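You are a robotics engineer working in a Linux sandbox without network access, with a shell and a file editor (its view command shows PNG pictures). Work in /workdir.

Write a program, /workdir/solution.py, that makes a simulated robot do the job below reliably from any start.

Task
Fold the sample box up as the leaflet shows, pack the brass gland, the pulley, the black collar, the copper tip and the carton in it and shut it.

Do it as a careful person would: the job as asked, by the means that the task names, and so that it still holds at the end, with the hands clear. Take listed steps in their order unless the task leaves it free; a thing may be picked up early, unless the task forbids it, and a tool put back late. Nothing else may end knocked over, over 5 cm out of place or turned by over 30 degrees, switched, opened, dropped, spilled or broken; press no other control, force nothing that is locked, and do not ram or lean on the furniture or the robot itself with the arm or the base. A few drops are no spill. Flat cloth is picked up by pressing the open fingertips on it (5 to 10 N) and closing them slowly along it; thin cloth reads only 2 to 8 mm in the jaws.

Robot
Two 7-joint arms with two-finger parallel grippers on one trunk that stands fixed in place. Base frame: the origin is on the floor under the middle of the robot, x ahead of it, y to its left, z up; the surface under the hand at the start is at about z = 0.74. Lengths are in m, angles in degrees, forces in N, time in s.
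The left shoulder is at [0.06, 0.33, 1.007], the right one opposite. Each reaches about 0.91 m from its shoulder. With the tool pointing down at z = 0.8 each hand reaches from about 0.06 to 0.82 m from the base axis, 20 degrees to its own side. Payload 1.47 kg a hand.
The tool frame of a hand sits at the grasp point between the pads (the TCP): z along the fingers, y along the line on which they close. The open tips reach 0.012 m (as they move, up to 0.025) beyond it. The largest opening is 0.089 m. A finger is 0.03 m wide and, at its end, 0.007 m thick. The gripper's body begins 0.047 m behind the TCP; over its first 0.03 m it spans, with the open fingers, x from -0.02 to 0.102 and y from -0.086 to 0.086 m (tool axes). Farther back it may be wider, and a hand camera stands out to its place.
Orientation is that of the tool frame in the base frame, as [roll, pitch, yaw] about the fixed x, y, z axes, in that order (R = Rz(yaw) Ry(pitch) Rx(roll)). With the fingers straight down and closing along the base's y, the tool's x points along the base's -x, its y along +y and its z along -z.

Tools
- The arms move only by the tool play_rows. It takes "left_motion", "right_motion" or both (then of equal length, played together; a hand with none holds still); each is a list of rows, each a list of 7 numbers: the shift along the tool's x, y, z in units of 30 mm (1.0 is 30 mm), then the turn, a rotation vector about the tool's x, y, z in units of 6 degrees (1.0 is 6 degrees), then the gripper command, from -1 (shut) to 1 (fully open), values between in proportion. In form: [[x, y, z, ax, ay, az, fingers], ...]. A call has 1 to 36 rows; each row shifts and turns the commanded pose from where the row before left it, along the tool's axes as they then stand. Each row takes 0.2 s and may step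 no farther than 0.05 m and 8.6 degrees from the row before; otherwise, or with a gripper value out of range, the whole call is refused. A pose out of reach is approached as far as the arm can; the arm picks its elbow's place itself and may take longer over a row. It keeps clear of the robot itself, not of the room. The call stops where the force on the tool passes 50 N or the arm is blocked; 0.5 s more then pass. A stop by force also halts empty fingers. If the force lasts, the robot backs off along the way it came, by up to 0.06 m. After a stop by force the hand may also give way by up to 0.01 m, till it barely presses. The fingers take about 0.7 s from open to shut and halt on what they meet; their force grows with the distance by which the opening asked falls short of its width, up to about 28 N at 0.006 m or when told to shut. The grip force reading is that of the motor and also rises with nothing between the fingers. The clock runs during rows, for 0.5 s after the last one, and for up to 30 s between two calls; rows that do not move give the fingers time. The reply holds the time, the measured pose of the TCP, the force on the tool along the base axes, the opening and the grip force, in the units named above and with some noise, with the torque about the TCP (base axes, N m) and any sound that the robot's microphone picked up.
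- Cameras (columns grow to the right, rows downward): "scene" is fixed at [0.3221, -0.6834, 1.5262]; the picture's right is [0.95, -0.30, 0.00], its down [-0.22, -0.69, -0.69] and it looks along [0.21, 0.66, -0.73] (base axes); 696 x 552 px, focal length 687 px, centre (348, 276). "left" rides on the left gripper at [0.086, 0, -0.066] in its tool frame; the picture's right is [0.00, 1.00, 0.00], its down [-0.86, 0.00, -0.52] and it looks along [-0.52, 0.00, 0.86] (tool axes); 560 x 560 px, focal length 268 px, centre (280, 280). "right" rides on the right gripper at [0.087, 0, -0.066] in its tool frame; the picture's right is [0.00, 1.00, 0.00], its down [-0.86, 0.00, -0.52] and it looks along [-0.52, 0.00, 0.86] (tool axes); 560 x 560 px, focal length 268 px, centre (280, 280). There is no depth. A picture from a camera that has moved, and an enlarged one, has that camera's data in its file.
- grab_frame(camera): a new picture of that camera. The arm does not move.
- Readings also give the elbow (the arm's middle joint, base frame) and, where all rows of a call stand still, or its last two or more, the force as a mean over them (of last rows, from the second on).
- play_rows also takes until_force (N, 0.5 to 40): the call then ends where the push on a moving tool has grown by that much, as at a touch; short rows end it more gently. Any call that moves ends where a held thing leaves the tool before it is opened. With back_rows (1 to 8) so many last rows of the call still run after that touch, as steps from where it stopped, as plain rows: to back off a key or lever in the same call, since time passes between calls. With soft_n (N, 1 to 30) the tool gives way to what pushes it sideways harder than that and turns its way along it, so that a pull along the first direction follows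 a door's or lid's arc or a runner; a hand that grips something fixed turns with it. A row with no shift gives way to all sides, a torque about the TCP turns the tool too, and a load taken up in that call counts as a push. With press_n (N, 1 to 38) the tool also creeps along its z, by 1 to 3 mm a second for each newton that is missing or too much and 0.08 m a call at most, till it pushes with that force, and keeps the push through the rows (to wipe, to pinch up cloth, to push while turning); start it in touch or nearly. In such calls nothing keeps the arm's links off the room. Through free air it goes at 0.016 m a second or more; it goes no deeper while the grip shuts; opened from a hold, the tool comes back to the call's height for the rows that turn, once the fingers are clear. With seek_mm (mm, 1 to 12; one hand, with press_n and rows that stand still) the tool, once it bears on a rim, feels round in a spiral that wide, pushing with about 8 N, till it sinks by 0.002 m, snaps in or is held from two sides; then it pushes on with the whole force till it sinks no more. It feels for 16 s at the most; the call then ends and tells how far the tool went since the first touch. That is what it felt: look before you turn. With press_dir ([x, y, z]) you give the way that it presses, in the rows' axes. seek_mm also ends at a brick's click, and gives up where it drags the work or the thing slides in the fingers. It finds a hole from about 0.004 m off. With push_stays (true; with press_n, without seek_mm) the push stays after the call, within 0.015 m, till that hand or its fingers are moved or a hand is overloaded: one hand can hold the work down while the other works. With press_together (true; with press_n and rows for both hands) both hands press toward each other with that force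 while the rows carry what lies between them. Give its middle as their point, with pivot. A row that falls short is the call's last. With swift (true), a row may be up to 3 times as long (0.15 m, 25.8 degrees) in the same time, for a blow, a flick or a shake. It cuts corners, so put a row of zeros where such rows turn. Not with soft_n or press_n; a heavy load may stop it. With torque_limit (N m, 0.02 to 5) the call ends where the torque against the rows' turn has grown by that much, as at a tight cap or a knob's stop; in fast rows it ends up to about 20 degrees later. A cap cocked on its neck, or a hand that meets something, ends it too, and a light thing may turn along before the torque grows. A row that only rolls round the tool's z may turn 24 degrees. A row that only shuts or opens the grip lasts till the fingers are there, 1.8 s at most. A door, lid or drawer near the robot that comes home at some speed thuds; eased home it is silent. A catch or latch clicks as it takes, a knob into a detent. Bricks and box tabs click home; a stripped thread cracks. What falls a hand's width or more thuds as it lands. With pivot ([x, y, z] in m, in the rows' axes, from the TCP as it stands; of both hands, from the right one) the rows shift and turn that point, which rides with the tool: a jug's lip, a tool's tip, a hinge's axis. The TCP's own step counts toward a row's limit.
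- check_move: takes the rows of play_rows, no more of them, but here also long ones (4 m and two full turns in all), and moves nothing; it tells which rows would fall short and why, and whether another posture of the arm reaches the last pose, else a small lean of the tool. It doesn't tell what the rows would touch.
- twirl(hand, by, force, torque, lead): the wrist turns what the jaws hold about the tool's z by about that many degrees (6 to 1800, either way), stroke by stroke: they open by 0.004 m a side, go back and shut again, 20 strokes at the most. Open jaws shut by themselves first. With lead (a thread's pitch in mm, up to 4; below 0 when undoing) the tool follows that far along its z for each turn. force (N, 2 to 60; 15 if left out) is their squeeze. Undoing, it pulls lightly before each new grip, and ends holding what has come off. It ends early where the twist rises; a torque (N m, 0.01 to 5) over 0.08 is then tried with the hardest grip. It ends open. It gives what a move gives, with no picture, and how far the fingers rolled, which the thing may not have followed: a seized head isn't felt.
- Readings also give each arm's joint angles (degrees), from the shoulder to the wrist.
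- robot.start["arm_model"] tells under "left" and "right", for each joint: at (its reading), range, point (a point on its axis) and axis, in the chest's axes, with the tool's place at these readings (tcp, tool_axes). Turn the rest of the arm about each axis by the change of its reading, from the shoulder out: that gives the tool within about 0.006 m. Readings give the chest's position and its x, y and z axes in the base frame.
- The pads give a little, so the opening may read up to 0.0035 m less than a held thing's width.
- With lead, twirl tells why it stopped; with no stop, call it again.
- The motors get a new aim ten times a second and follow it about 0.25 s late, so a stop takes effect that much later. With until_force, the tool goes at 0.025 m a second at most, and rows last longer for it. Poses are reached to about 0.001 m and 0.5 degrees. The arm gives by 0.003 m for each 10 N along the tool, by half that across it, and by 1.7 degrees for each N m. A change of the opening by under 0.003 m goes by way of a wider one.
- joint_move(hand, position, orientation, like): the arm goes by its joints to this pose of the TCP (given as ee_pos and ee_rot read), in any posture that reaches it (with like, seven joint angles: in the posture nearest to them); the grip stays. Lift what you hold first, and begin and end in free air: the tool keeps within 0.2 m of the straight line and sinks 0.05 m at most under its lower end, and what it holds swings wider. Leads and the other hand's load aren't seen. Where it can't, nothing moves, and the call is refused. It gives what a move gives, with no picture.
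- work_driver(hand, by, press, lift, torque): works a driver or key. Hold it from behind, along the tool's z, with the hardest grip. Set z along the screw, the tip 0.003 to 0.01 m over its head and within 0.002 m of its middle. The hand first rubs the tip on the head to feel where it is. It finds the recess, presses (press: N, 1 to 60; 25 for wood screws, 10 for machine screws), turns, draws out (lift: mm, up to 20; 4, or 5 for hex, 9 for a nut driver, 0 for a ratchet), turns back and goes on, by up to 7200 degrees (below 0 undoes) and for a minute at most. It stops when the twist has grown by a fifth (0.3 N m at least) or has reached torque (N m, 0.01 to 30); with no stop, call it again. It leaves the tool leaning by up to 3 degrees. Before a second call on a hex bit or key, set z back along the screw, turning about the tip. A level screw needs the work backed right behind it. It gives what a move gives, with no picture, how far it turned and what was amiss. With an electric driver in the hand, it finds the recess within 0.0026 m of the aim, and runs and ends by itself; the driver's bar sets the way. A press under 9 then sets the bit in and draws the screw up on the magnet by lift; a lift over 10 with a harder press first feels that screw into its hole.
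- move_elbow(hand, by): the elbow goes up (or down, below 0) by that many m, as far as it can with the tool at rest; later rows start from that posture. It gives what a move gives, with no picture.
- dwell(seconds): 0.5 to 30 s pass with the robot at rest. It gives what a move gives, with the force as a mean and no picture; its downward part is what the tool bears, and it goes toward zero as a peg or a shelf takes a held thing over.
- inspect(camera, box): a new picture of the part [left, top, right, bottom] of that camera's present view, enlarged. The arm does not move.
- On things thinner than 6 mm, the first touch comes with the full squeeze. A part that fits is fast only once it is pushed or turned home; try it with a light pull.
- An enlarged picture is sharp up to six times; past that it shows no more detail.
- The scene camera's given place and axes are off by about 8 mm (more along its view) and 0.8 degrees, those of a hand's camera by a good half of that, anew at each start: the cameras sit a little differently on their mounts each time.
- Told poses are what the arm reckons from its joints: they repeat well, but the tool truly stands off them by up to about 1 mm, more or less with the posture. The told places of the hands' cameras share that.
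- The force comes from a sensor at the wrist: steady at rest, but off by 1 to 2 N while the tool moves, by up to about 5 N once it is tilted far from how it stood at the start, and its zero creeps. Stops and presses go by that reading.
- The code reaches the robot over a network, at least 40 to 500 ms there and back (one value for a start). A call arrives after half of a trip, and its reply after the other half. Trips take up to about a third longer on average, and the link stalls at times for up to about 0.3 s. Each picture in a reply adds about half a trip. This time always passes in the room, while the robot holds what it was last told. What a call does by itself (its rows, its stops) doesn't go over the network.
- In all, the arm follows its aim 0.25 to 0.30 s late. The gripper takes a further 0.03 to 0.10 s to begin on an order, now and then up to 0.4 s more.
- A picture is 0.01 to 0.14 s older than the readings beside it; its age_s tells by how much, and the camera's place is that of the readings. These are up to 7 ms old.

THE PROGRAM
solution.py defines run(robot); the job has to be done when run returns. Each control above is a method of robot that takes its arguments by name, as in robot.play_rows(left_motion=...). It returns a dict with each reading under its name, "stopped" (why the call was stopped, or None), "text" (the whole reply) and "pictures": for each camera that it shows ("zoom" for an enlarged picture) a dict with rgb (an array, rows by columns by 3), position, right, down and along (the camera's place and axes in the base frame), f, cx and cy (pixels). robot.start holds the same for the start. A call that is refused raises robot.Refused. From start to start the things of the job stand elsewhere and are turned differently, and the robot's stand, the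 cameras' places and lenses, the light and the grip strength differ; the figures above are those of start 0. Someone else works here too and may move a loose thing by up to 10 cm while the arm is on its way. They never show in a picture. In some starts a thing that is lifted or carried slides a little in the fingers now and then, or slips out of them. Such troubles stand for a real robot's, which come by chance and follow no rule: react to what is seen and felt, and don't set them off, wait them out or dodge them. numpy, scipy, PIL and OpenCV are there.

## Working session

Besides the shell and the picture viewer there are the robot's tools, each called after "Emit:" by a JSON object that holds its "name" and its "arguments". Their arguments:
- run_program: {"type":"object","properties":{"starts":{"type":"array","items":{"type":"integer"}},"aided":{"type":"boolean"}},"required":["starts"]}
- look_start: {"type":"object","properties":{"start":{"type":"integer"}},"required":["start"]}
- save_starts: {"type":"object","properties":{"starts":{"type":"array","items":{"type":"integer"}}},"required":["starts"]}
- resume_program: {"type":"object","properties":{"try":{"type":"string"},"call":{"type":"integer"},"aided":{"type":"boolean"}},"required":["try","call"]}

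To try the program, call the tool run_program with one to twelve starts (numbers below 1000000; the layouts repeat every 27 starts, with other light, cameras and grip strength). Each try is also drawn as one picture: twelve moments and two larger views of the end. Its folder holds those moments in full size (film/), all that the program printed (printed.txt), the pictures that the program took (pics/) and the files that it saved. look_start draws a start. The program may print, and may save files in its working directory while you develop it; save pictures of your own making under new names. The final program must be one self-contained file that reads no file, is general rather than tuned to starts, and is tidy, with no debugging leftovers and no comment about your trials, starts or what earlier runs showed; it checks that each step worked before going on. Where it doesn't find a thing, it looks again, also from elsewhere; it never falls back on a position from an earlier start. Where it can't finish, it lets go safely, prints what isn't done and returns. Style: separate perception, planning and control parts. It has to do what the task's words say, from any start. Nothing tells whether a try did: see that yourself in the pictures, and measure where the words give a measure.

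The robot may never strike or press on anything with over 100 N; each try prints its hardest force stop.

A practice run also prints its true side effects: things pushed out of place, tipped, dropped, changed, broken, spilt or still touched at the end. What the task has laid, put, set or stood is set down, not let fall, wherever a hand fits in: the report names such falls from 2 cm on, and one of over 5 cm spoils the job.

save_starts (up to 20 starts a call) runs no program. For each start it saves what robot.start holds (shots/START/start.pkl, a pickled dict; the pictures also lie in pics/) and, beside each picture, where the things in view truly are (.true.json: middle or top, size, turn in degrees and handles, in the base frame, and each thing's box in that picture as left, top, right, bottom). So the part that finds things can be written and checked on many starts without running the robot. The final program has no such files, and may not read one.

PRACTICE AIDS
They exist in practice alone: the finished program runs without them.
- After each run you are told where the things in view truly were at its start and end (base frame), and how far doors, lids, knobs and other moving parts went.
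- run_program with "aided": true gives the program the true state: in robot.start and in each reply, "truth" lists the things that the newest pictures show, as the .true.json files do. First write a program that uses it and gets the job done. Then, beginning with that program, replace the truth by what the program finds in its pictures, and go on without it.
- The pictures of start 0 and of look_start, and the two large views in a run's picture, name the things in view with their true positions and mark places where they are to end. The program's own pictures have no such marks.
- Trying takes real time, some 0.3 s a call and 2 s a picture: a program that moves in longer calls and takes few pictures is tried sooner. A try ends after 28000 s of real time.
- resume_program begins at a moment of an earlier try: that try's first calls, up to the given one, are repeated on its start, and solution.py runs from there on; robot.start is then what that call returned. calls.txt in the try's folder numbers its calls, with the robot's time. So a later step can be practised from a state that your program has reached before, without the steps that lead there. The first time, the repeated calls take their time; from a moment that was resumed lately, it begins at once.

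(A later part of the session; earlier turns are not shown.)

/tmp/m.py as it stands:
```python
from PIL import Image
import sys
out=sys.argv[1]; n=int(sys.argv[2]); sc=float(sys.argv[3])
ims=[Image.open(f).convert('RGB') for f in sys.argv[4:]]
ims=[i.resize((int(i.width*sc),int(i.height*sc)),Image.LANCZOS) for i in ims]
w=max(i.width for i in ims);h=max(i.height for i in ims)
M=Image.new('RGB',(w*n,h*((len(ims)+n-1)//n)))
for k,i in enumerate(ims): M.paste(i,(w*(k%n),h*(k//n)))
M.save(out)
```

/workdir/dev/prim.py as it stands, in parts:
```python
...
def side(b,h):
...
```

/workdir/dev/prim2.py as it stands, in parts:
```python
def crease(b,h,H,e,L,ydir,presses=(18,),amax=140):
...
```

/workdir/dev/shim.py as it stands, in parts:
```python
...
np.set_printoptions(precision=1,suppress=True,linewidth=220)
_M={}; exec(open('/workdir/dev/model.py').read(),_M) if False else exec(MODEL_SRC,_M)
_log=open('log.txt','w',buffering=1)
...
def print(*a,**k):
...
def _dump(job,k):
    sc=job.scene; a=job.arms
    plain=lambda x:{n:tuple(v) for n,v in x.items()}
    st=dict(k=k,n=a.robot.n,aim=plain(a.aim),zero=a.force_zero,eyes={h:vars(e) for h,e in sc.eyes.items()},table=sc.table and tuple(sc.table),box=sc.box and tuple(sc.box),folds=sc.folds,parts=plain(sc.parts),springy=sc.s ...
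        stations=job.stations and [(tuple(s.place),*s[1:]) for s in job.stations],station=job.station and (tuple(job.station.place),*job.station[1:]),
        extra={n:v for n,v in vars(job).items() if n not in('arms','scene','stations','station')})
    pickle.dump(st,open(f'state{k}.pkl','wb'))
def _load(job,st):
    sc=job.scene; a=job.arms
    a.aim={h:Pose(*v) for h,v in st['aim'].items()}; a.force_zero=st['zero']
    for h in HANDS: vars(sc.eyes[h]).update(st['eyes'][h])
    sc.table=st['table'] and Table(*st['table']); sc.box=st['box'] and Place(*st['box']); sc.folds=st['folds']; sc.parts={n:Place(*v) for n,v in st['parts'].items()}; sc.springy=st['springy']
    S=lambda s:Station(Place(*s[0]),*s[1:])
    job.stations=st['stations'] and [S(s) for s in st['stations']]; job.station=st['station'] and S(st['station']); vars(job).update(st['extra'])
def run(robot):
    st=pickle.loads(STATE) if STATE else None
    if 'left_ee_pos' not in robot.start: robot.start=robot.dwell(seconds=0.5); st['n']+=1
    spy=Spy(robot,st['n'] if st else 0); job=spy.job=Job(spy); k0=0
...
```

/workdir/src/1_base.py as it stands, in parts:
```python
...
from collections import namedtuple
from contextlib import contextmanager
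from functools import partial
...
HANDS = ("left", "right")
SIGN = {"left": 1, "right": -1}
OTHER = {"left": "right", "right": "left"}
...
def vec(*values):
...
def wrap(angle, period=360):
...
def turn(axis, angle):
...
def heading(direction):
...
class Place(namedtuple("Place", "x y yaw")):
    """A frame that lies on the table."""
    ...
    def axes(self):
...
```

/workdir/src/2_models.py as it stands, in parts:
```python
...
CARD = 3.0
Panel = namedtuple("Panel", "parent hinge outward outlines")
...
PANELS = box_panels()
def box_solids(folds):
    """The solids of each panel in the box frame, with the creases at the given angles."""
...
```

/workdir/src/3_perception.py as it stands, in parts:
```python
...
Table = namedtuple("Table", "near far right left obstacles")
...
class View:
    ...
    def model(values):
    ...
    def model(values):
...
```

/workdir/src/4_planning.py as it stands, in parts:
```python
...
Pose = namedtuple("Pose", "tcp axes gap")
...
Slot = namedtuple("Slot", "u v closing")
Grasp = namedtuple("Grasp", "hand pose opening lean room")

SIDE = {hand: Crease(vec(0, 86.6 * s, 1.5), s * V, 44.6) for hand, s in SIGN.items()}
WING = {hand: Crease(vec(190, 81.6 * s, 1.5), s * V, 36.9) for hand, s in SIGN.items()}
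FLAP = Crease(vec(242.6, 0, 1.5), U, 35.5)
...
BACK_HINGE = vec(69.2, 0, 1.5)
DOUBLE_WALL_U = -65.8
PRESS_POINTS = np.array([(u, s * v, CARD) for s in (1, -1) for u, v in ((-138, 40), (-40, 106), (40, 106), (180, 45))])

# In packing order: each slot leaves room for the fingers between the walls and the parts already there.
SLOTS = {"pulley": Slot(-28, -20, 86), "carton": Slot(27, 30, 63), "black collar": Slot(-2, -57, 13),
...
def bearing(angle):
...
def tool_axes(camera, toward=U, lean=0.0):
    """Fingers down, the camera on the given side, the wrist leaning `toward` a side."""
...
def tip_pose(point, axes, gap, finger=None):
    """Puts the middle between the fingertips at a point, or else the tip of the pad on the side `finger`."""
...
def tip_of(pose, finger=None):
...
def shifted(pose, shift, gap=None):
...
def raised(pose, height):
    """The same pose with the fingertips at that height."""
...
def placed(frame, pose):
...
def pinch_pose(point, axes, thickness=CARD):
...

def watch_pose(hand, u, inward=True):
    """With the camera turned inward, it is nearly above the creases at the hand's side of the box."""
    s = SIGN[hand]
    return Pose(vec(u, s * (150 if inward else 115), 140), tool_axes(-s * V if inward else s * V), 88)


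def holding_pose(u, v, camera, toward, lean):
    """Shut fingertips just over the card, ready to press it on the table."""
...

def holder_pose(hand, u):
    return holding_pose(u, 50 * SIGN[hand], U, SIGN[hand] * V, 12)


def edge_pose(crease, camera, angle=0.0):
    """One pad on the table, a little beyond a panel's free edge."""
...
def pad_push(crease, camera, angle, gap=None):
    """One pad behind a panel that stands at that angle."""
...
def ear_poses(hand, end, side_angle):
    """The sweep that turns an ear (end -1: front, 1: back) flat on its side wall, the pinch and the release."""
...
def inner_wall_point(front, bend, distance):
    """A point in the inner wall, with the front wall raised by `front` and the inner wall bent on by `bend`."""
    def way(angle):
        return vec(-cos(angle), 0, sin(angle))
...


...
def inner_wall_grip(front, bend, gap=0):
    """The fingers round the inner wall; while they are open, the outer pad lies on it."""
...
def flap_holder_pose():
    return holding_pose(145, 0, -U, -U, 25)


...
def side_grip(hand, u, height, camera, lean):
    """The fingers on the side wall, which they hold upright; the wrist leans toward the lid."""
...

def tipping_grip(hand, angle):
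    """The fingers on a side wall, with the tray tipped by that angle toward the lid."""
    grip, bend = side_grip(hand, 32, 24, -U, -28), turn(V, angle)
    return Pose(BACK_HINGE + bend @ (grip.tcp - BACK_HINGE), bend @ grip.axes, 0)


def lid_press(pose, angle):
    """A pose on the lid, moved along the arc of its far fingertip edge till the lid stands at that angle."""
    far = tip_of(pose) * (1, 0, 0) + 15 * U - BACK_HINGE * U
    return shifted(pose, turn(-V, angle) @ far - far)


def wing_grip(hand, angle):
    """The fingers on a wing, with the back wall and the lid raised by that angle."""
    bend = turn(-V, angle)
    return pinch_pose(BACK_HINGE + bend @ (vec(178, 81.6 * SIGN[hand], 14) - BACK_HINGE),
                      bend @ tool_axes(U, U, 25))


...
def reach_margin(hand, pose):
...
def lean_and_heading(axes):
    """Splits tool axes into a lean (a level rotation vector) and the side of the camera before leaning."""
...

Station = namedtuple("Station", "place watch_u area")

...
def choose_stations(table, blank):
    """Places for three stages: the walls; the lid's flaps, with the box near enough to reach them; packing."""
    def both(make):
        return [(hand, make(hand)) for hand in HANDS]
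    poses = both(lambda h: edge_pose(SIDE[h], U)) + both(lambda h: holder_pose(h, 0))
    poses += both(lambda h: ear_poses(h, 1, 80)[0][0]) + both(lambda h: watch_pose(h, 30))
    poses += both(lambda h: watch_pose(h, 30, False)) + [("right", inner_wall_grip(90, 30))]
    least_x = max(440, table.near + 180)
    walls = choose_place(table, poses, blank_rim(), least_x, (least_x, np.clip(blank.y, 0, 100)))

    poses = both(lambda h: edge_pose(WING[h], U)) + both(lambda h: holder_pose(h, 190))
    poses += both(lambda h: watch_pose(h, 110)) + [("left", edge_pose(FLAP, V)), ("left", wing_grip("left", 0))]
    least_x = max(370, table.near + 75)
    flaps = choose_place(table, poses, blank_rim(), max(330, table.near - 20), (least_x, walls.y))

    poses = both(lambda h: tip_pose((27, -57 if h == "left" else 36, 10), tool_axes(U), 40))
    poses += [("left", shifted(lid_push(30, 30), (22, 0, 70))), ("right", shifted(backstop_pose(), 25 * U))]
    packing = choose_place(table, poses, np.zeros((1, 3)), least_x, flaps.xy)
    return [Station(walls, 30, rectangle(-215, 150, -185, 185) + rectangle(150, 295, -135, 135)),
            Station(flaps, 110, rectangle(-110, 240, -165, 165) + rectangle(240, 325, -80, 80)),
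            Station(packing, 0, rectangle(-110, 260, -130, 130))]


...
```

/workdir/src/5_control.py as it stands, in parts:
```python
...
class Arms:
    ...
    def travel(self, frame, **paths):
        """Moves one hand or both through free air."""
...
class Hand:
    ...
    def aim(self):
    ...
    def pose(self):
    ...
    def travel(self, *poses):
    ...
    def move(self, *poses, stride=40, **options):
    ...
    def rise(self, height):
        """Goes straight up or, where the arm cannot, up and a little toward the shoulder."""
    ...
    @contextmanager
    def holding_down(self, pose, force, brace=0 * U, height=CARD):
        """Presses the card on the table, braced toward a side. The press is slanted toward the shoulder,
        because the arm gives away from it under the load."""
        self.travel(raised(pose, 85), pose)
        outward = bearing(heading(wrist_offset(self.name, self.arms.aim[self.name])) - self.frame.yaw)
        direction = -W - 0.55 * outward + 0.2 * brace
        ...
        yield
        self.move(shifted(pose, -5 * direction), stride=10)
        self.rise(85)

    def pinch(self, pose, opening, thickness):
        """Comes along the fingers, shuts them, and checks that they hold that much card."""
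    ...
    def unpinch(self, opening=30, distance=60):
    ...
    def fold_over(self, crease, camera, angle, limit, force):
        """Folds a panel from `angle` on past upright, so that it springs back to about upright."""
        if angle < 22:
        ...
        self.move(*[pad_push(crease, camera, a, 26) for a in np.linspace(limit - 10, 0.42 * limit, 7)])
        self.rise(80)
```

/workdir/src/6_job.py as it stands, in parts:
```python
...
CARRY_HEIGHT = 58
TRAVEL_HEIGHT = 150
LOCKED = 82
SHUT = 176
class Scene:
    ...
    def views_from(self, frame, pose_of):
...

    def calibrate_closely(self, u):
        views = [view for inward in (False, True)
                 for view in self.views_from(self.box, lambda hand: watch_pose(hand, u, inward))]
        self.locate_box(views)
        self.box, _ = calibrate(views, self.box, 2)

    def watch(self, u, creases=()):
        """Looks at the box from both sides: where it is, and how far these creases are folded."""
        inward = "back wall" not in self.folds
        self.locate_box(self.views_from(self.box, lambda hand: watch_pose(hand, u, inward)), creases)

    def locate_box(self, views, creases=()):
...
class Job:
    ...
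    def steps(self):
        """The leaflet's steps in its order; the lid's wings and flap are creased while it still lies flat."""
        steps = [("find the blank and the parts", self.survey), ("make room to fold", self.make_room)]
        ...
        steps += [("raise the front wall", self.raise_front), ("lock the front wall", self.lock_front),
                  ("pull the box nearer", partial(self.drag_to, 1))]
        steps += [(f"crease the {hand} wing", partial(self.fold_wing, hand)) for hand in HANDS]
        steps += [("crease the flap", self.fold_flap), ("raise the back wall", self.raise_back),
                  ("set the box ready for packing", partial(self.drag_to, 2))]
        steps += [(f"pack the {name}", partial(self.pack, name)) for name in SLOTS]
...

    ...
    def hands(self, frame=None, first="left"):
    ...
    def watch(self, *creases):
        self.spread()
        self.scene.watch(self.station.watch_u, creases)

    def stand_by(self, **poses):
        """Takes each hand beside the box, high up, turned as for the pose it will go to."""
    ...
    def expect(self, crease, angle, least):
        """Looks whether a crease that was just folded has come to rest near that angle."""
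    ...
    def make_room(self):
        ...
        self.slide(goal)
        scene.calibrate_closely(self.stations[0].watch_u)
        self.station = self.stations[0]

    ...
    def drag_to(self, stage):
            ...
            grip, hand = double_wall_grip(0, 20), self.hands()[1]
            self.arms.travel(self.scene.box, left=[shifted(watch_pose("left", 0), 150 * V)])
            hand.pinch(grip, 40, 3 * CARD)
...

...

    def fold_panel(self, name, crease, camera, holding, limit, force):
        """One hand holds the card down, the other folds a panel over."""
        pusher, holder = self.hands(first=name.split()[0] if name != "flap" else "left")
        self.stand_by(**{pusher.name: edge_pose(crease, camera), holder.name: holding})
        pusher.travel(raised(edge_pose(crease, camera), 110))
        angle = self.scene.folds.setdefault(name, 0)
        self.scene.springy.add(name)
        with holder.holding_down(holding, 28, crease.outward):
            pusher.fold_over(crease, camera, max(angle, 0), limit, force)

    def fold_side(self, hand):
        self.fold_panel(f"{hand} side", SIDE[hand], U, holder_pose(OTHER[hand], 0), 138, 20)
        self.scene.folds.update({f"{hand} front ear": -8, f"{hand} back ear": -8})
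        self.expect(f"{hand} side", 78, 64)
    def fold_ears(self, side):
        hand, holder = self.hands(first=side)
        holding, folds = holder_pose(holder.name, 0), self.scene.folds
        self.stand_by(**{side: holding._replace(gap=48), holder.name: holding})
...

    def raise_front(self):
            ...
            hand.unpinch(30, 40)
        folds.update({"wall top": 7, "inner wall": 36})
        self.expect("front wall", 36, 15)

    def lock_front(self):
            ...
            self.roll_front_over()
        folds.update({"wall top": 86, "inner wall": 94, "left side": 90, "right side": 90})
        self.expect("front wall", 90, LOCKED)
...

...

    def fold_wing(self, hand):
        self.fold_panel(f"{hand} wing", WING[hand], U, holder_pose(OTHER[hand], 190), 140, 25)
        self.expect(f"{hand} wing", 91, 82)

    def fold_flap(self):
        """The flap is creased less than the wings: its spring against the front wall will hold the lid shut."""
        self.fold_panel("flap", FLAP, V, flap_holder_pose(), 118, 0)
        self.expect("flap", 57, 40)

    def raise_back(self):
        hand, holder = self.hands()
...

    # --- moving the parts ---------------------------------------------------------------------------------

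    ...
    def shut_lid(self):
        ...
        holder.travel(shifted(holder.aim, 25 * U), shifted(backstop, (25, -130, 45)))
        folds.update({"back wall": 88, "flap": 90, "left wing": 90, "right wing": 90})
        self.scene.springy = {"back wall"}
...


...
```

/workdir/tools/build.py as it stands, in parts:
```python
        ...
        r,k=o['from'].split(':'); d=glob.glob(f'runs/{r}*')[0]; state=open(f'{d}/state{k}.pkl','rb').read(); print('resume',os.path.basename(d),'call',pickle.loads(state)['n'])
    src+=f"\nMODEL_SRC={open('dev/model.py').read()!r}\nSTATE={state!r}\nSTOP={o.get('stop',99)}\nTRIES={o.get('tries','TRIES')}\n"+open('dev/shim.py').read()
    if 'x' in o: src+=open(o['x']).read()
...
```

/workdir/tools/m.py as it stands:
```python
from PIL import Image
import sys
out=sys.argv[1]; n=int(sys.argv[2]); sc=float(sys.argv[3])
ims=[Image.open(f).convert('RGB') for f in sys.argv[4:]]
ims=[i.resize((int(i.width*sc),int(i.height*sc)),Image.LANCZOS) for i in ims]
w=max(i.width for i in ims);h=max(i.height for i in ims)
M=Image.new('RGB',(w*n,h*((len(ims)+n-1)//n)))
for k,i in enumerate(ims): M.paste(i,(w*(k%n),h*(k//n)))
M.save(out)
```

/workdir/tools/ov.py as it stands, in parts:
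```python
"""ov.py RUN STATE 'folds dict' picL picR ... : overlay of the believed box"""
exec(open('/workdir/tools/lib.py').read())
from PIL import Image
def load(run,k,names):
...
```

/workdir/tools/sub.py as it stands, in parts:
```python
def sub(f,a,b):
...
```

```bash
cd /workdir; cat tools/log.sh tools/sum.sh; cat runs/085_start13/log.txt | cut -c1-200 | tail -50; cat dev/model.py
```

```text
d=$(ls -d /workdir/runs/${1}*|tail -1); sed -n "/^## ${2:-0} /,/^## ${3:-99} /p" $d/log.txt | cut -c1-${4:-170}
# sum.sh RUN : one short report a start
for d in /workdir/runs/${1}*; do echo "== $(basename $d)"; awk '/^## /{s=$2} /PRINT|CLEAR|FIT False|SPOT.*False|limit at|thud|MOVED|joint_move|Traceback/{print "  [" s "] " substr($0,1,170)}' $d/log.txt | head -${2:-12}; done
261 543s L(109,150,135)g87.6 R(110,-149,135)g85.6 J[129,-44,-93,119,-49,68,-32]   lbe=88 rbe=95 ls=91 rs=91 lfe=90 box(-1,1;0.2)  
262 547s R(131,-310,319)g59.6   wt=87 box(-1,1;0.2)  
263 549s move_elbow right [85.2, -14.6, -72.4, 101.9, -14.2, 82.8, 15.2] 
264 552s joint_move right [6.0, -3.1, -2.1, 102.0, -0.4, 81.3, 3.9] 
265 553s L(109,150,135)g87.6 R(131,-309,318)g59.6 J[6,-3,-2,102,0,81,4]    box(-1,1;0.2)  
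266 557s L(20,131,131)g0.0   iw=92 fw=89 box(-1,1;0.2)  
267 559s L(3,86,77)g30.0 J[-14,-14,52,158,-38,11,-104]   rfe=90 box(-1,1;0.2)  
268 560s L(32,87,24)g30.0 J[-76,-19,109,152,-52,-1,-91]    box(-1,1;0.2)  
269 562s L(32,87,24)g2.8    box(-1,-0;0.2 tilt1)  
   MOVED sample box [10.  0. 36.] tilt 29
270 564s L(49,86,41)g2.8 F(-1,2,3) J[-120,-13,151,132,12,38,-158]   bw=27 box(9,-0;0.2 tilt29)  
   MOVED sample box [25. -1. 27.] tilt 60
271 566s L(70,85,46)g2.8 F(-2,0,3) J[-138,-38,157,93,25,84,-171]   bw=57 l=3 box(34,-1;0.2 tilt60)  
   MOVED sample box [31.  1.  7.] tilt 86
272 569s L(89,86,41)g2.8 F(-1,-0,3)   bw=84 box(65,0;0.2 tilt86)  left hand out of reach, approached as far as the arm can: row 6 (row 6: the arm is stretched; short by 0.005 m and 4.0 degrees) 
   MOVED sample box [-49.   1. -29.] tilt 36
273 571s L(55,88,40)g2.8   bw=36 box(16,1;0.2 tilt36)  
   MOVED sample box [-14.  -1. -39.] tilt 1
274 574s L(35,87,25)g3.2 F(1,1,5) J[-67,-26,110,157,-5,-9,-125]   bw=31 box(2,-0;0.0 tilt1)  
275 576s L(35,87,25)g30.0    box(2,1;0.0)  
276 577s L(3,87,73)g30.0 J[-28,-25,77,163,-1,2,-128]    box(2,1;0.0)  
277 579s L(0,130,135)g30.0 J[0,-34,43,167,7,15,-144] R(131,-310,318)g59.6    box(2,1;0.0)  
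278 583s L(111,151,131)g87.6 R(111,-150,128)g87.6   l=0 box(2,1;0.2)  
   FIT True n258 a0.80 [393.5   9.9  -0.4] {'back wall': 30}  box(-1,1;0.4)
281 587s L(108,151,135)g87.6 R(109,-150,135)g87.6    box(-1,1;0.4)  
282 592s L(110,115,128)g87.6 R(109,-115,128)g87.6    box(-1,1;0.4)  
   FIT True n382 a0.57 [394.   10.3  -0.1] {'back wall': 30}  box(-1,1;0.1)
## see-saw
285 598s R(150,-130,130)g0.0    box(-1,1;0.1)  
286 600s R(155,-50,98)g0.0    box(-1,1;0.1)  
287 602s R(172,-50,75)g0.0    box(-1,1;0.1)  
288 603s R(182,-50,54)g0.0    box(-0,1;0.1 tilt9)  
289 605s R(189,-50,30)g0.0    box(3,1;0.1 tilt19)  
290 606s R(190,-50,7)g0.0    box(9,1;-0.0 tilt29)  
293 609s R(188,-50,30)g0.0    box(3,1;0.1 tilt18)  
294 611s R(182,-49,54)g0.0    box(-0,1;0.1 tilt8)  
295 612s R(172,-50,75)g0.0    box(-1,1;0.1)  
296 614s R(155,-50,98)g0.0    box(-1,1;0.1)  
298 619s R(156,-50,150)g0.0    box(-1,1;0.1)  
import numpy as np, cv2, itertools
from scipy.spatial import cKDTree, ConvexHull
def reach(gap): return 59.1+55*np.sqrt(1-((gap/2-9)/55)**2)+61-150
def boxv(x,y,z): return np.array(list(itertools.product(x,y,z)),float)
def gripper(g):
    """convex parts in the tool frame"""
    t=reach(g); P={}
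    for s in(-1,1):
        h=g/2
        P[f'fing{s}']=np.vstack([boxv((-15,15),(s*h,s*(h+6)),(t,t-42)),boxv((-11,11),(s*h,s*(h+13)),(t-9,)),boxv((-11,11),(s*(h+4),s*(h+44)),(t-58,t-70))])
        P[f'kn{s}']=np.vstack([boxv((-14,14),(s*(h+4),s*(h+42)),(t-58,t-70)),boxv((-14,14),(s*14,s*48),(-78,-98))])
    P['body']=np.vstack([boxv((-22,22),(-47,47),(-47,)),boxv((-30,30),(-50,50),(-100,)),boxv((-38,38),(-42,42),(-150,))])
    P['back']=boxv((-52,-28),(-16,16),(-80,-122))
    P['cam']=boxv((72,104),(-14,14),(-60,-93))
    P['strut']=np.vstack([boxv((80,90),(-6,6),(-80,-88)),boxv((28,),(-6,6),(-100,-118))])
    P['wrist']=boxv((-42,42),(-42,42),(-150,-290))
    return P
_cloud={}
def cloud(g):
    g=round(g/4)*4
    if g not in _cloud:
        pts=[]
        for v in gripper(g).values():
            for tri in v[ConvexHull(v,qhull_options='QJ').simplices]:
                n=int(max(np.linalg.norm(tri-np.roll(tri,1,0),axis=1))/6)+1
                i,j=np.meshgrid(np.arange(n+1),np.arange(n+1)); m=i+j<=n
                pts.append(tri[0]+np.outer(i[m]/n,tri[1]-tri[0])+np.outer(j[m]/n,tri[2]-tri[0]))
        p=np.vstack(pts); p=p[np.unique(np.round(p/4).astype(int),axis=0,return_index=True)[1]]
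        _cloud[g]=(p,cKDTree(p))
    return _cloud[g]
def clearance(a,b):
    if np.linalg.norm(a[0]-b[0])>420: return 99
    p=(cloud(a[2])[0]@a[1].T+a[0]-b[0])@b[1]
    return min(99,cloud(b[2])[1].query(p,distance_upper_bound=40)[0].min())
def edges(v):
    H=ConvexHull(v,qhull_options='QJ'); E=set()
    for i,s in enumerate(H.simplices):
        for j,nb in enumerate(H.neighbors[i]):
            if H.equations[i,:3]@H.equations[nb,:3]<0.999: E.add(tuple(sorted(np.delete(s,j))))
    return E
def project(pic,P):
    d=P-np.asarray(pic['position'])*1000; z=d@np.asarray(pic['along'])
    return np.stack([pic['cx']+pic['f']*(d@np.asarray(pic['right']))/z, pic['cy']+pic['f']*(d@np.asarray(pic['down']))/z],-1)
def draw(im,pic,parts,p,R,col=(255,0,0),off=(0,0)):
    for v in parts.values():
        q=project(pic,v@R.T+p)+off
        for a,b in edges(v): cv2.line(im,tuple(int(x) for x in q[a]),tuple(int(x) for x in q[b]),col,1,cv2.LINE_AA)
```

```bash
cd /workdir; ls runs | head -8; ls runs/001*/ runs/001*/pics runs/002*/ runs/002*/pics runs/003*/ runs/003*/pics 2>/dev/null | head -70
```

```text
002_start0
004_start1
005_start11
006_start11
007_start11
008_start11
009_start11
010_start11
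runs/002_start0/:
calls.txt
film
film.png
pics
printed.txt
solution.py
z0.png
z1.png
z2.png
z3.png
z4.png
z5.png
z6.png
z7.png
zr0.png
zr1.png

runs/002_start0/pics:
000_left.json
000_left.png
000_right.json
000_right.png
000_scene.json
000_scene.png
001_zoom.json
001_zoom.png
002_zoom.json
002_zoom.png
003_zoom.json
003_zoom.png
004_zoom.json
004_zoom.png
005_zoom.json
005_zoom.png
006_zoom.json
006_zoom.png
007_zoom.json
007_zoom.png
008_zoom.json
008_zoom.png
009_zoom.json
009_zoom.png
010_zoom.json
010_zoom.png
```

```bash
cd /workdir; ls runs/004_start1 | head -30; python3 - <<'E'
from PIL import Image
import glob
for f in sorted(glob.glob('runs/004_start1/*.png')+glob.glob('runs/002_start0/z*.png')): print(f,Image.open(f).size)
E
```

```text
calls.txt
film
film.png
l1.png
l2.png
pics
printed.txt
r1.png
r2.png
solution.py
runs/002_start0/z0.png (696, 552)
runs/002_start0/z1.png (696, 552)
runs/002_start0/z2.png (696, 552)
runs/002_start0/z3.png (696, 552)
runs/002_start0/z4.png (696, 552)
runs/002_start0/z5.png (696, 552)
runs/002_start0/z6.png (696, 552)
runs/002_start0/z7.png (696, 552)
runs/002_start0/zr0.png (560, 560)
runs/002_start0/zr1.png (560, 560)
runs/004_start1/film.png (1280, 1000)
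runs/004_start1/l1.png (560, 560)
runs/004_start1/l2.png (560, 560)
runs/004_start1/r1.png (560, 560)
runs/004_start1/r2.png (560, 560)
```

```bash
cd /workdir; python3 tools/m.py /tmp/a.png 2 1 runs/004_start1/l1.png runs/004_start1/l2.png runs/004_start1/r1.png runs/004_start1/r2.png
```

```text
(no output)
```

View /tmp/a.png

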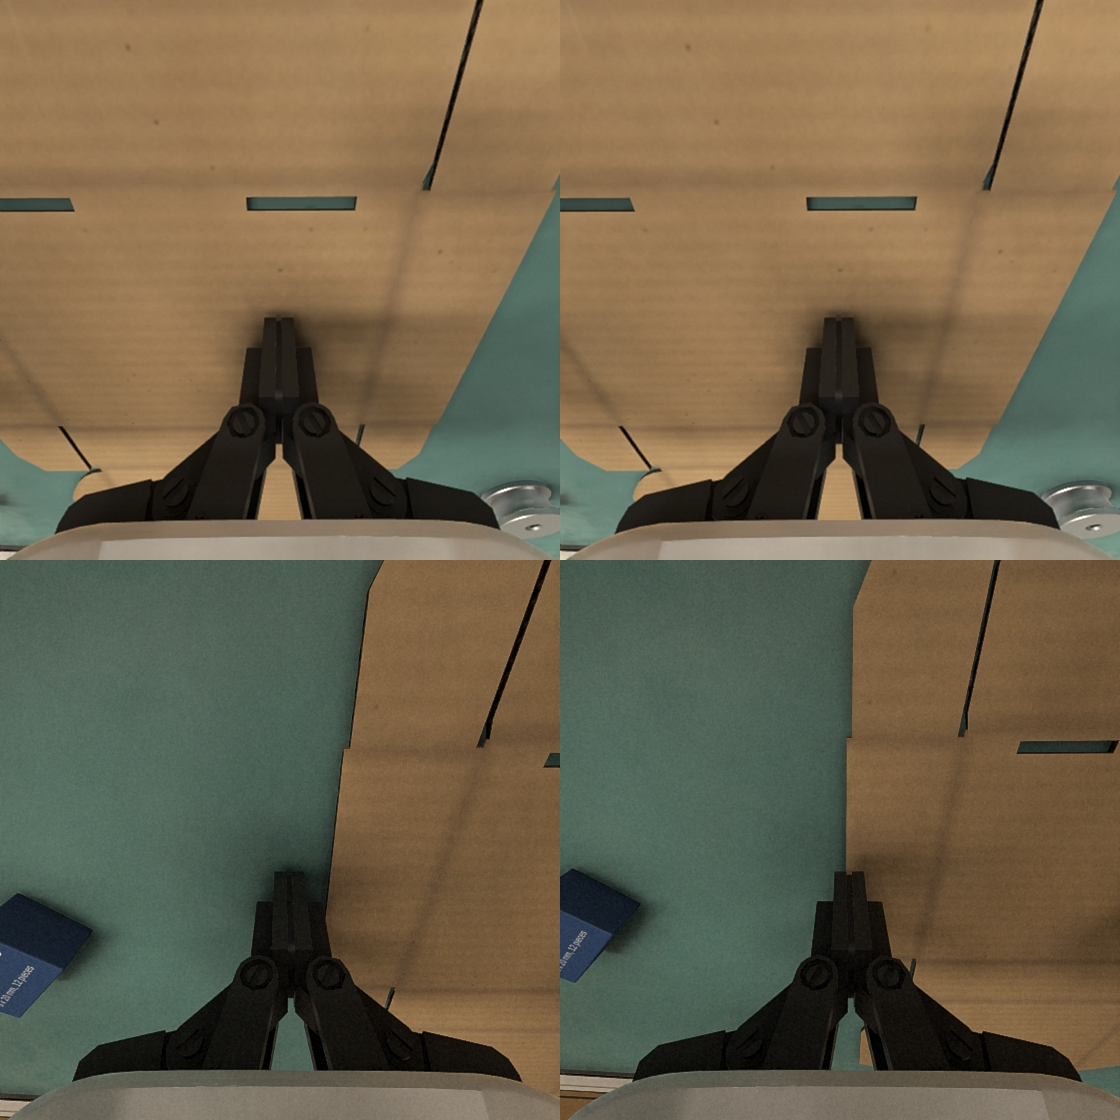

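```bash
cd /workdir; python3 tools/m.py /tmp/a.png 4 0.3 runs/002_start0/z?.png
```

```text
(no output)
```

View /tmp/a.png

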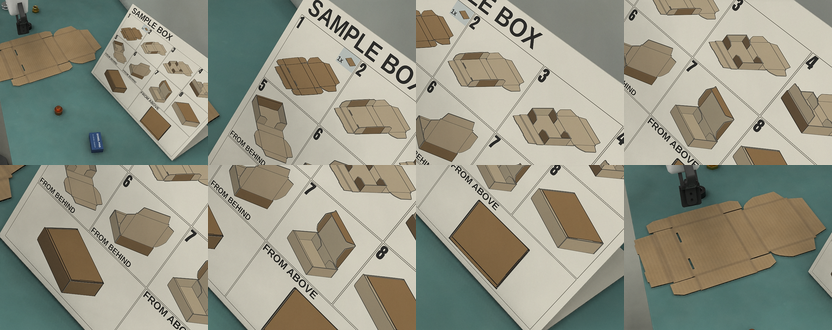

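```bash
cd /workdir; cat tools/lib.py; cat > /tmp/c1.py <<'E'
import sys; sys.path.insert(0,'/workdir/tools')
import glob
exec(''.join(open(f).read() for f in sorted(glob.glob('/workdir/src/*.py'))))
M={}; exec(open('/workdir/dev/model.py').read(),M)
from scipy.spatial import ConvexHull
PANELS['floor']=Panel(None,69.2*U,-U,PANELS['floor'].outlines)
def gap_to(pose,folds,names):
    P=M['cloud'](pose.gap)[0]@pose.axes.T+pose.tcp
    out={}
    for n,g in box_solids(folds).items():
        if any(k in n for k in names):
            out[n]=min((P@ConvexHull(s).equations[:,:3].T+ConvexHull(s).equations[:,3]).max(1).min() for s in g)
    return out
base={'left side':90,'right side':90,'front wall':90,'wall top':86,'inner wall':94,'back wall':30,**{f'{s} {e} ear':92 for s in HANDS for e in('front','back')}}
def wing_free(pose,a):
    # largest wing angle at which there is no contact
    for w in range(100,40,-2):
        f={**base,'floor':max(30-a,0),'left wing':w}
        if gap_to(pose,f,['left wing'])['left wing']>0: return w
for v,lean in((50,12),(44,12),(44,6),(40,12),(40,6)):
    p=holding_pose(190,v,U,V,lean)
    print(v,lean,[ (a,min([w for w in range(60,121,2) if gap_to(lid_press(p,a),{**base,'floor':max(30-a,0),'left wing':w},['left wing'])['left wing']<0]+[999])) for a in(0,10,20,30,42)],
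      'hands',round(min(M['clearance'](p,pad_push(WING['right'],U,x)) for x in(100,120,140,165))))
for lean in(25,20,15):
    p=holding_pose(145,0,-U,-U,lean)
    print(lean,[(a,{k:round(x) for k,x in gap_to(lid_press(p,a),{**base,'back wall':34,'floor':max(34-a,0)},['floor','ear','wall']).items() if x<15}) for a in(0,20,34)],
      'hands',round(min(M['clearance'](p,pad_push(FLAP,V,x)) for x in(30,60,90,118))), round(M['clearance'](lid_press(p,42),raised(edge_pose(FLAP,V),150))))
for cam in(U,-U):
  for t,w in((34,45),(30,38),(15,20),(0,9)):
    print(cam,t,{k:round(x) for k,x in gap_to(tip_pose((20,0,w),tool_axes(cam),0),{**base,'floor':t,'back wall':max(t,30)},['floor','ear','wall','lid']).items() if x<15})
E
python3 /tmp/c1.py
```

```text
import pickle,json,glob,sys,os,time
for _f in ('1_base','2_models','3_perception','4_planning','5_control','6_job'):
    _p=f'/workdir/src/{_f}.py'
    if os.path.exists(_p): exec(compile(open(_p).read(),_p,'exec'))
np.set_printoptions(precision=1,suppress=True,linewidth=200)
def own_screens(pic,gap=89):
    A=np.array([pic['right'],pic['down'],pic['along']]); C=np.array([[0,1,0],[-.856,0,-.517],[-.517,0,.856]]); R=A.T@C
    p=np.array(pic['position'])*1000-R@vec(86,0,-66)
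    return [s@R.T+p for s in gripper_solids(gap)]
def true_box(T): b=T['sample box']; return Place(b['centre'][0]*1000,b['centre'][1]*1000,b['yaw']+90)
def shot_truth(s):
    T={}
    for f in glob.glob(f'/workdir/shots/{s}/pics/*.true.json'):
        for t in json.load(open(f))['things']: T[t['name']]=t
    return T
def overlay(view,rgb,solids,col=(255,0,0),k=1):
    im=cv2.resize(rgb,None,fx=k,fy=k,interpolation=cv2.INTER_CUBIC) if rgb.shape[0]==view.shape[0] else rgb
    for s in solids:
        c=view.project(s)
        if not np.isnan(c).any(): cv2.polylines(im,[cv2.convexHull(np.round(((c+.5)*k-.5)*16).astype(np.int32))],True,col,1,cv2.LINE_AA,4)
    return im
50 12 [(0, 80), (10, 80), (20, 78), (30, 78), (42, 999)] hands 23
44 12 [(0, 88), (10, 88), (20, 88), (30, 84), (42, 999)] hands 17
44 6 [(0, 100), (10, 100), (20, 98), (30, 96), (42, 999)] hands 9
40 12 [(0, 96), (10, 96), (20, 96), (30, 90), (42, 999)] hands 13
40 6 [(0, 106), (10, 106), (20, 106), (30, 102), (42, 999)] hands 5
25 [(0, {'floor': 4, 'back wall': 13}), (20, {}), (34, {})] hands 35 99
20 [(0, {'floor': 14, 'back wall': 13}), (20, {}), (34, {})] hands 24 99
15 [(0, {'back wall': 13}), (20, {}), (34, {})] hands 14 99
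[1. 0. 0.] 34 {'floor': -1, 'front wall': 13, 'wall top': 9, 'inner wall': 10, 'left front ear': 13, 'right front ear': 14}
[1. 0. 0.] 30 {'floor': -1, 'wall top': 14, 'inner wall': 14}
[1. 0. 0.] 15 {'floor': 0}
[1. 0. 0.] 0 {'floor': 6}
[-1. -0. -0.] 34 {'floor': -1, 'front wall': 14, 'wall top': 9, 'inner wall': 10, 'left front ear': 13, 'right front ear': 13}
[-1. -0. -0.] 30 {'floor': -1, 'wall top': 14, 'inner wall': 14}
[-1. -0. -0.] 15 {'floor': 0}
[-1. -0. -0.] 0 {'floor': 6}
```

```bash
cd /workdir; cat tools/sub.py; python3 - <<'E'
exec(open('/workdir/tools/sub.py').read())
sub('4','''def watch_pose(hand, u, inward=True):
    """With the camera turned inward, it is nearly above the creases at the hand's side of the box."""
    s = SIGN[hand]
    return Pose(vec(u, s * (150 if inward else 115), 140), tool_axes(-s * V if inward else s * V), 88)
''','''def watch_pose(hand, lookout):
    """Turned inward, the camera is nearly above the creases at the hand's side; else it sees the box's profile."""
    s, (u, height, inward) = SIGN[hand], lookout
    return Pose(vec(u, s * (150 if inward else 115), height), tool_axes(-s * V if inward else s * V), 88)
''')
sub('4','''Grasp = namedtuple("Grasp", "hand pose opening lean room")
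''','''Grasp = namedtuple("Grasp", "hand pose opening lean room")
Lookout = namedtuple("Lookout", "u height inward")
''')
sub('4','''def holder_pose(hand, u):
    return holding_pose(u, 50 * SIGN[hand], U, SIGN[hand] * V, 12)
''','''def floor_holder_pose(hand):
    return holding_pose(0, 50 * SIGN[hand], U, SIGN[hand] * V, 12)


def lid_holder_pose(hand):
    return holding_pose(190, 44 * SIGN[hand], U, SIGN[hand] * V, 12)
''')
sub('4','holding_pose(145, 0, -U, -U, 25)','holding_pose(145, 0, -U, -U, 20)')
sub('4','''def tipping_grip(hand, angle):
    """The fingers on a side wall, with the tray tipped by that angle toward the lid."""
    grip, bend = side_grip(hand, 32, 24, -U, -28), turn(V, angle)
''','''def tipping_grip(angle):
    """The fingers on the left side wall, with the tray tipped by that angle toward the lid."""
    grip, bend = side_grip("left", 32, 24, -U, -22), turn(V, angle)
''')
sub('4','''def lid_press(pose, angle):
    """A pose on the lid, moved along the arc of its far fingertip edge till the lid stands at that angle."""
    far = tip_of(pose) * (1, 0, 0) + 15 * U - BACK_HINGE * U
    return shifted(pose, turn(-V, angle) @ far - far)


def wing_grip(hand, angle):
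    """The fingers on a wing, with the back wall and the lid raised by that angle."""
    bend = turn(-V, angle)
    return pinch_pose(BACK_HINGE + bend @ (vec(178, 81.6 * SIGN[hand], 14) - BACK_HINGE),
                      bend @ tool_axes(U, U, 25))
''','''def lid_arc(holding):
    """The way down to a pose on the lid: the far edge of the fingertips takes the raised lid along."""
    far = (tip_of(holding) - BACK_HINGE) * U + 15 * U
    return [shifted(holding, turn(-V, angle) @ far - far) for angle in (42, 30, 20, 10)]


def tray_press(holding):
    """Shut fingertips just over the tray's floor, with the camera on the same side as in that pose."""
    return tip_pose((20, 0, CARD + 6), tool_axes(bearing(lean_and_heading(holding.axes)[1])), 0)
''')
sub('4','Station = namedtuple("Station", "place watch_u area")','Station = namedtuple("Station", "place lookout area")')
sub('4','''    """Places for three stages: the walls; the lid's flaps, with the box near enough to reach them; packing."""
    def both(make):
        return [(hand, make(hand)) for hand in HANDS]
    poses = both(lambda h: edge_pose(SIDE[h], U)) + both(lambda h: holder_pose(h, 0))
    poses += both(lambda h: ear_poses(h, 1, 80)[0][0]) + both(lambda h: watch_pose(h, 30))
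    poses += both(lambda h: watch_pose(h, 30, False)) + [("right", inner_wall_grip(90, 30))]
''','''    """Places for three stages: the tray; the back wall and the lid, with the box near enough to reach; packing."""
    def both(make, *values):
        return [(hand, make(hand, *values)) for hand in HANDS]
    over_tray, over_lid, beside_box = Lookout(30, 140, True), Lookout(130, 180, True), Lookout(0, 140, False)
    poses = both(lambda hand: edge_pose(SIDE[hand], U)) + both(lambda hand: ear_poses(hand, 1, 80)[0][0])
    poses += both(floor_holder_pose) + both(watch_pose, over_tray) + both(watch_pose, over_tray._replace(inward=False))
    poses += [("right", inner_wall_grip(90, 30))]
''')
sub('4','''    poses = both(lambda h: edge_pose(WING[h], U)) + both(lambda h: holder_pose(h, 190))
    poses += both(lambda h: watch_pose(h, 110)) + [("left", edge_pose(FLAP, V)), ("left", wing_grip("left", 0))]
''','''    poses = both(lambda hand: raised(edge_pose(WING[hand], U), TRAVEL_HEIGHT)) + both(lid_holder_pose)
    poses += both(watch_pose, over_lid) + [("left", shifted(tipping_grip(TIPPED), 15 * U))]
    poses += [("left", raised(edge_pose(FLAP, V), height)) for height in (0, TRAVEL_HEIGHT)]
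''')
sub('4','both(lambda h: tip_pose((27, -57 if h == "left" else 36, 10), tool_axes(U), 40))','both(lambda hand: tip_pose((27, -57 if hand == "left" else 36, 10), tool_axes(U), 40))')
sub('4','Station(walls, 30,','Station(walls, over_tray,')
sub('4','Station(flaps, 110,','Station(flaps, over_lid,')
sub('4','Station(packing, 0,','Station(packing, beside_box,')
sub('4','''DOUBLE_WALL_U = -65.8
''','''DOUBLE_WALL_U = -65.8
TIPPED = 82
TRAVEL_HEIGHT = 150
''')
sub('6','TRAVEL_HEIGHT = 150\n','')
sub('5','''    def holding_down(self, pose, force, brace=0 * U, height=CARD):
        """Presses the card on the table, braced toward a side. The press is slanted toward the shoulder,
        because the arm gives away from it under the load."""
        self.travel(raised(pose, 85), pose)
''','''    def holding_down(self, pose, force, brace=0 * U, height=CARD, arc=()):
        """Presses the card on the table, braced toward a side; the hand comes and goes from above or along an arc.
        The press is slanted toward the shoulder, because the arm gives away from it under the load."""
        if arc:
            self.travel(raised(arc[0], TRAVEL_HEIGHT), arc[0])
            self.move(*arc[1:], pose, stride=10)
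        else:
            self.travel(raised(pose, 85), pose)
''')
sub('5','self.move(shifted(pose, -5 * direction), stride=10)','self.move(shifted(pose, -5 * direction), *arc[::-1], stride=10)')
sub('5','''7)])
        self.rise(80)''','''7)])
        self.rise(TRAVEL_HEIGHT)''')
sub('6','''    def calibrate_closely(self, u):
        views = [view for inward in (False, True)
                 for view in self.views_from(self.box, lambda hand: watch_pose(hand, u, inward))]
''','''    def calibrate_closely(self, lookout):
        views = [view for inward in (False, True)
                 for view in self.views_from(self.box, partial(watch_pose, lookout=lookout._replace(inward=inward)))]
''')
sub('6','''    def watch(self, u, creases=()):''','''    def watch(self, lookout, creases=()):''')
sub('6','''        inward = "back wall" not in self.folds
        self.locate_box(self.views_from(self.box, lambda hand: watch_pose(hand, u, inward)), creases)''','''        self.locate_box(self.views_from(self.box, partial(watch_pose, lookout=lookout)), creases)''')
sub('6','''        """The leaflet's steps in its order; the lid's wings and flap are creased while it still lies flat."""''','''        """The leaflet's steps in its order, with the packing before its last one."""''')
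sub('6','''                  ("pull the box nearer", partial(self.drag_to, 1))]
        steps += [(f"crease the {hand} wing", partial(self.fold_wing, hand)) for hand in HANDS]
        steps += [("crease the flap", self.fold_flap), ("raise the back wall", self.raise_back),
                  ("set the box ready for packing", partial(self.drag_to, 2))]''','''                  ("pull the box nearer", partial(self.drag_to, 1)), ("fold the back wall", self.fold_back)]
        steps += [(f"fold the {hand} wing", partial(self.fold_wing, hand)) for hand in HANDS]
        steps += [("fold the flap", self.fold_flap), ("set the box ready for packing", partial(self.drag_to, 2))]''')
sub('6','self.scene.watch(self.station.watch_u, creases)','self.scene.watch(self.station.lookout, creases)')
sub('6','self.stations[0].watch_u','self.stations[0].lookout')
sub('6','left=[shifted(watch_pose("left", 0), 150 * V)]','left=[shifted(watch_pose("left", Lookout(0, 140, True)), 150 * V)]')
sub('6','''    def fold_panel(self, name, crease, camera, holding, limit, force):
        """One hand holds the card down, the other folds a panel over."""
        pusher, holder = self.hands(first=name.split()[0] if name != "flap" else "left")
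        self.stand_by(**{pusher.name: edge_pose(crease, camera), holder.name: holding})
        pusher.travel(raised(edge_pose(crease, camera), 110))
        angle = self.scene.folds.setdefault(name, 0)
        self.scene.springy.add(name)
        with holder.holding_down(holding, 28, crease.outward):
            pusher.fold_over(crease, camera, max(angle, 0), limit, force)

    def fold_side(self, hand):
        self.fold_panel(f"{hand} side", SIDE[hand], U, holder_pose(OTHER[hand], 0), 138, 20)
''','''    def fold_panel(self, name, hand, crease, camera, holding, limit, force, arc=()):
        """This hand folds a panel over while the other one holds the card down."""
        pusher, holder = self.hands(first=hand)
        self.stand_by(**{hand: edge_pose(crease, camera), holder.name: holding})
        pusher.travel(raised(edge_pose(crease, camera), TRAVEL_HEIGHT))
        angle = self.scene.folds.setdefault(name, 0)
        self.scene.springy.add(name)
        with holder.holding_down(holding, 28, crease.outward, arc=arc):
            pusher.fold_over(crease, camera, max(angle, 0), limit, force)

    def fold_on_lid(self, name, hand, crease, camera, holding, limit, force):
        """The raised lid is pressed flat for this. That tips the tray up, so the tray is pressed down afterwards."""
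        self.fold_panel(name, hand, crease, camera, holding, limit, force, lid_arc(holding))
        holder, pressing = self.hands(first=hand)[1], tray_press(holding)
        holder.travel(raised(holder.aim, 135), raised(pressing, 135), raised(pressing, 55))
        holder.move(pressing, stride=10)

    def fold_side(self, hand):
        self.fold_panel(f"{hand} side", hand, SIDE[hand], U, floor_holder_pose(OTHER[hand]), 138, 20)
''')
sub('6','holding, folds = holder_pose(holder.name, 0), self.scene.folds','holding, folds = floor_holder_pose(holder.name), self.scene.folds')
sub('6','''    def fold_wing(self, hand):
        self.fold_panel(f"{hand} wing", WING[hand], U, holder_pose(OTHER[hand], 190), 140, 25)
''','''    def fold_back(self):
        """The tray is tipped onto the back wall and back again, which leaves the wall and the lid raised."""
        hand = self.hands()[0]
        self.stand_by(left=tipping_grip(0))
        hand.pinch(tipping_grip(0), 30, CARD)
        self.scene.folds.setdefault("back wall", 0)
        self.scene.springy.add("back wall")
        try:
            hand.move(*map(tipping_grip, np.linspace(0, TIPPED, 8)), stride=8)
        finally:
            reached = heading(hand.aim.axes[::-2, 2]) - heading(tipping_grip(0).axes[::-2, 2])
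            hand.move(*map(tipping_grip, np.linspace(wrap(reached), 0, 8)), stride=8)
        hand.unpinch()
        self.expect("back wall", 28, 18)

    def fold_wing(self, hand):
        self.fold_on_lid(f"{hand} wing", hand, WING[hand], U, lid_holder_pose(OTHER[hand]), 140, 25)
''')
sub('6','self.fold_panel("flap", FLAP, V, flap_holder_pose(), 118, 0)','self.fold_on_lid("flap", "left", FLAP, V, flap_holder_pose(), 118, 0)')
s=open('/workdir/src/6_job.py').read(); a=s.index('    def raise_back'); b=s.index('    # --- moving the parts')
open('/workdir/src/6_job.py','w').write(s[:a]+s[b:])
E
cat > /tmp/c2.py <<'E'
exec(open('/workdir/tools/lib.py').read())
for a in (0,30,82): print(wrap(heading(tipping_grip(a).axes[::-2, 2]) - heading(tipping_grip(0).axes[::-2, 2])))
for f in sorted(glob.glob('runs/0[67]*/state1.pkl')):
    st=pickle.load(open(f,'rb')); t=Table(*st['table']); b=Place(*st['box'])
    S=choose_stations(t,b); print(f[5:17],round(t.near),[tuple(round(x) for x in s.place[:2]) for s in S],[tuple(round(x) for x in s[0][:2]) for s in st['stations']], round(reach_margin('left',placed(S[1].place,tipping_grip(TIPPED)))))
E
python3 /tmp/c2.py
```

```text
def sub(f,a,b):
    import glob
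    f=glob.glob(f'/workdir/src/{f}_*')[0] if len(f)==1 else '/workdir/'+f
    s=open(f).read(); assert s.count(a)==1,(f,a,s.count(a)); open(f,'w').write(s.replace(a,b))
0.0
30.0
82.0
065_start0/s 284 [(464, 190), (370, 190), (370, 170)] [(464, 190), (370, 190), (370, 170)] 75
065_start4/s 328 [(508, 0), (370, 10), (403, 10)] [(508, 0), (390, 10), (403, 10)] 36
065_start5/s 284 [(464, 90), (370, 90), (370, 90)] [(464, 90), (370, 90), (370, 90)] 59
065_start6/s 380 [(560, 70), (390, 70), (455, 80)] [(560, 70), (430, 90), (455, 80)] 35
070_start10/ 328 [(508, 70), (390, 70), (403, 70)] [(508, 70), (400, 70), (403, 70)] 35
070_start7/s 284 [(464, 0), (360, 0), (370, 0)] [(464, 0), (370, 0), (370, 0)] 42
070_start8/s 328 [(508, 0), (370, 10), (403, 10)] [(508, 0), (390, 10), (403, 10)] 36
070_start9/s 232 [(440, 20), (370, 20), (370, 20)] [(440, 20), (370, 20), (370, 20)] 39
072_start13/ 332 [(512, 0), (370, 10), (407, 10)] [(512, 0), (390, 10), (407, 10)] 36
```

```bash
cd /workdir; python3 - <<'E'
exec(open('/workdir/tools/sub.py').read())
sub('6','''        try:
            hand.move(*map(tipping_grip, np.linspace(0, TIPPED, 8)), stride=8)
        finally:
            reached = heading(hand.aim.axes[::-2, 2]) - heading(tipping_grip(0).axes[::-2, 2])
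            hand.move(*map(tipping_grip, np.linspace(wrap(reached), 0, 8)), stride=8)
''','''        arc = [tipping_grip(angle) for angle in np.linspace(0, TIPPED, 8)]
        with suppress(OutOfReach):
            hand.move(*arc, stride=8)
        hand.move(*arc[-2::-1], stride=8)
''')
sub('1','from contextlib import contextmanager','from contextlib import contextmanager, suppress')
sub('dev/shim.py','''    S=lambda s:Station(Place(*s[0]),*s[1:])
''','''    S=lambda s:Station(Place(*s[0]),Lookout(*s[1]) if type(s[1]) is tuple else s[1],s[2])
''')
sub('dev/shim.py',"vars(job).update(st['extra'])","""vars(job).update(st['extra'])
    if job.stations and type(job.stations[0].lookout) is int:
        k=[s.lookout for s in job.stations].index(job.station.lookout) if job.station else None; old=job.stations
        job.stations=choose_stations(sc.table,old[0].place); job.stations[0]=job.stations[0]._replace(place=old[0].place); job.station=job.station and job.stations[k]""")
sub('dev/shim.py',"[(tuple(s.place),*s[1:]) for s in job.stations],station=job.station and (tuple(job.station.place),*job.station[1:])","[(tuple(s.place),tuple(s.lookout),s.area) for s in job.stations],station=job.station and (tuple(job.station.place),tuple(job.station.lookout),job.station.area)")
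E
python3 tools/build.py from=083_start13:8 stop=14 tries=2
```

```text
resume 083_start13 call 249
```

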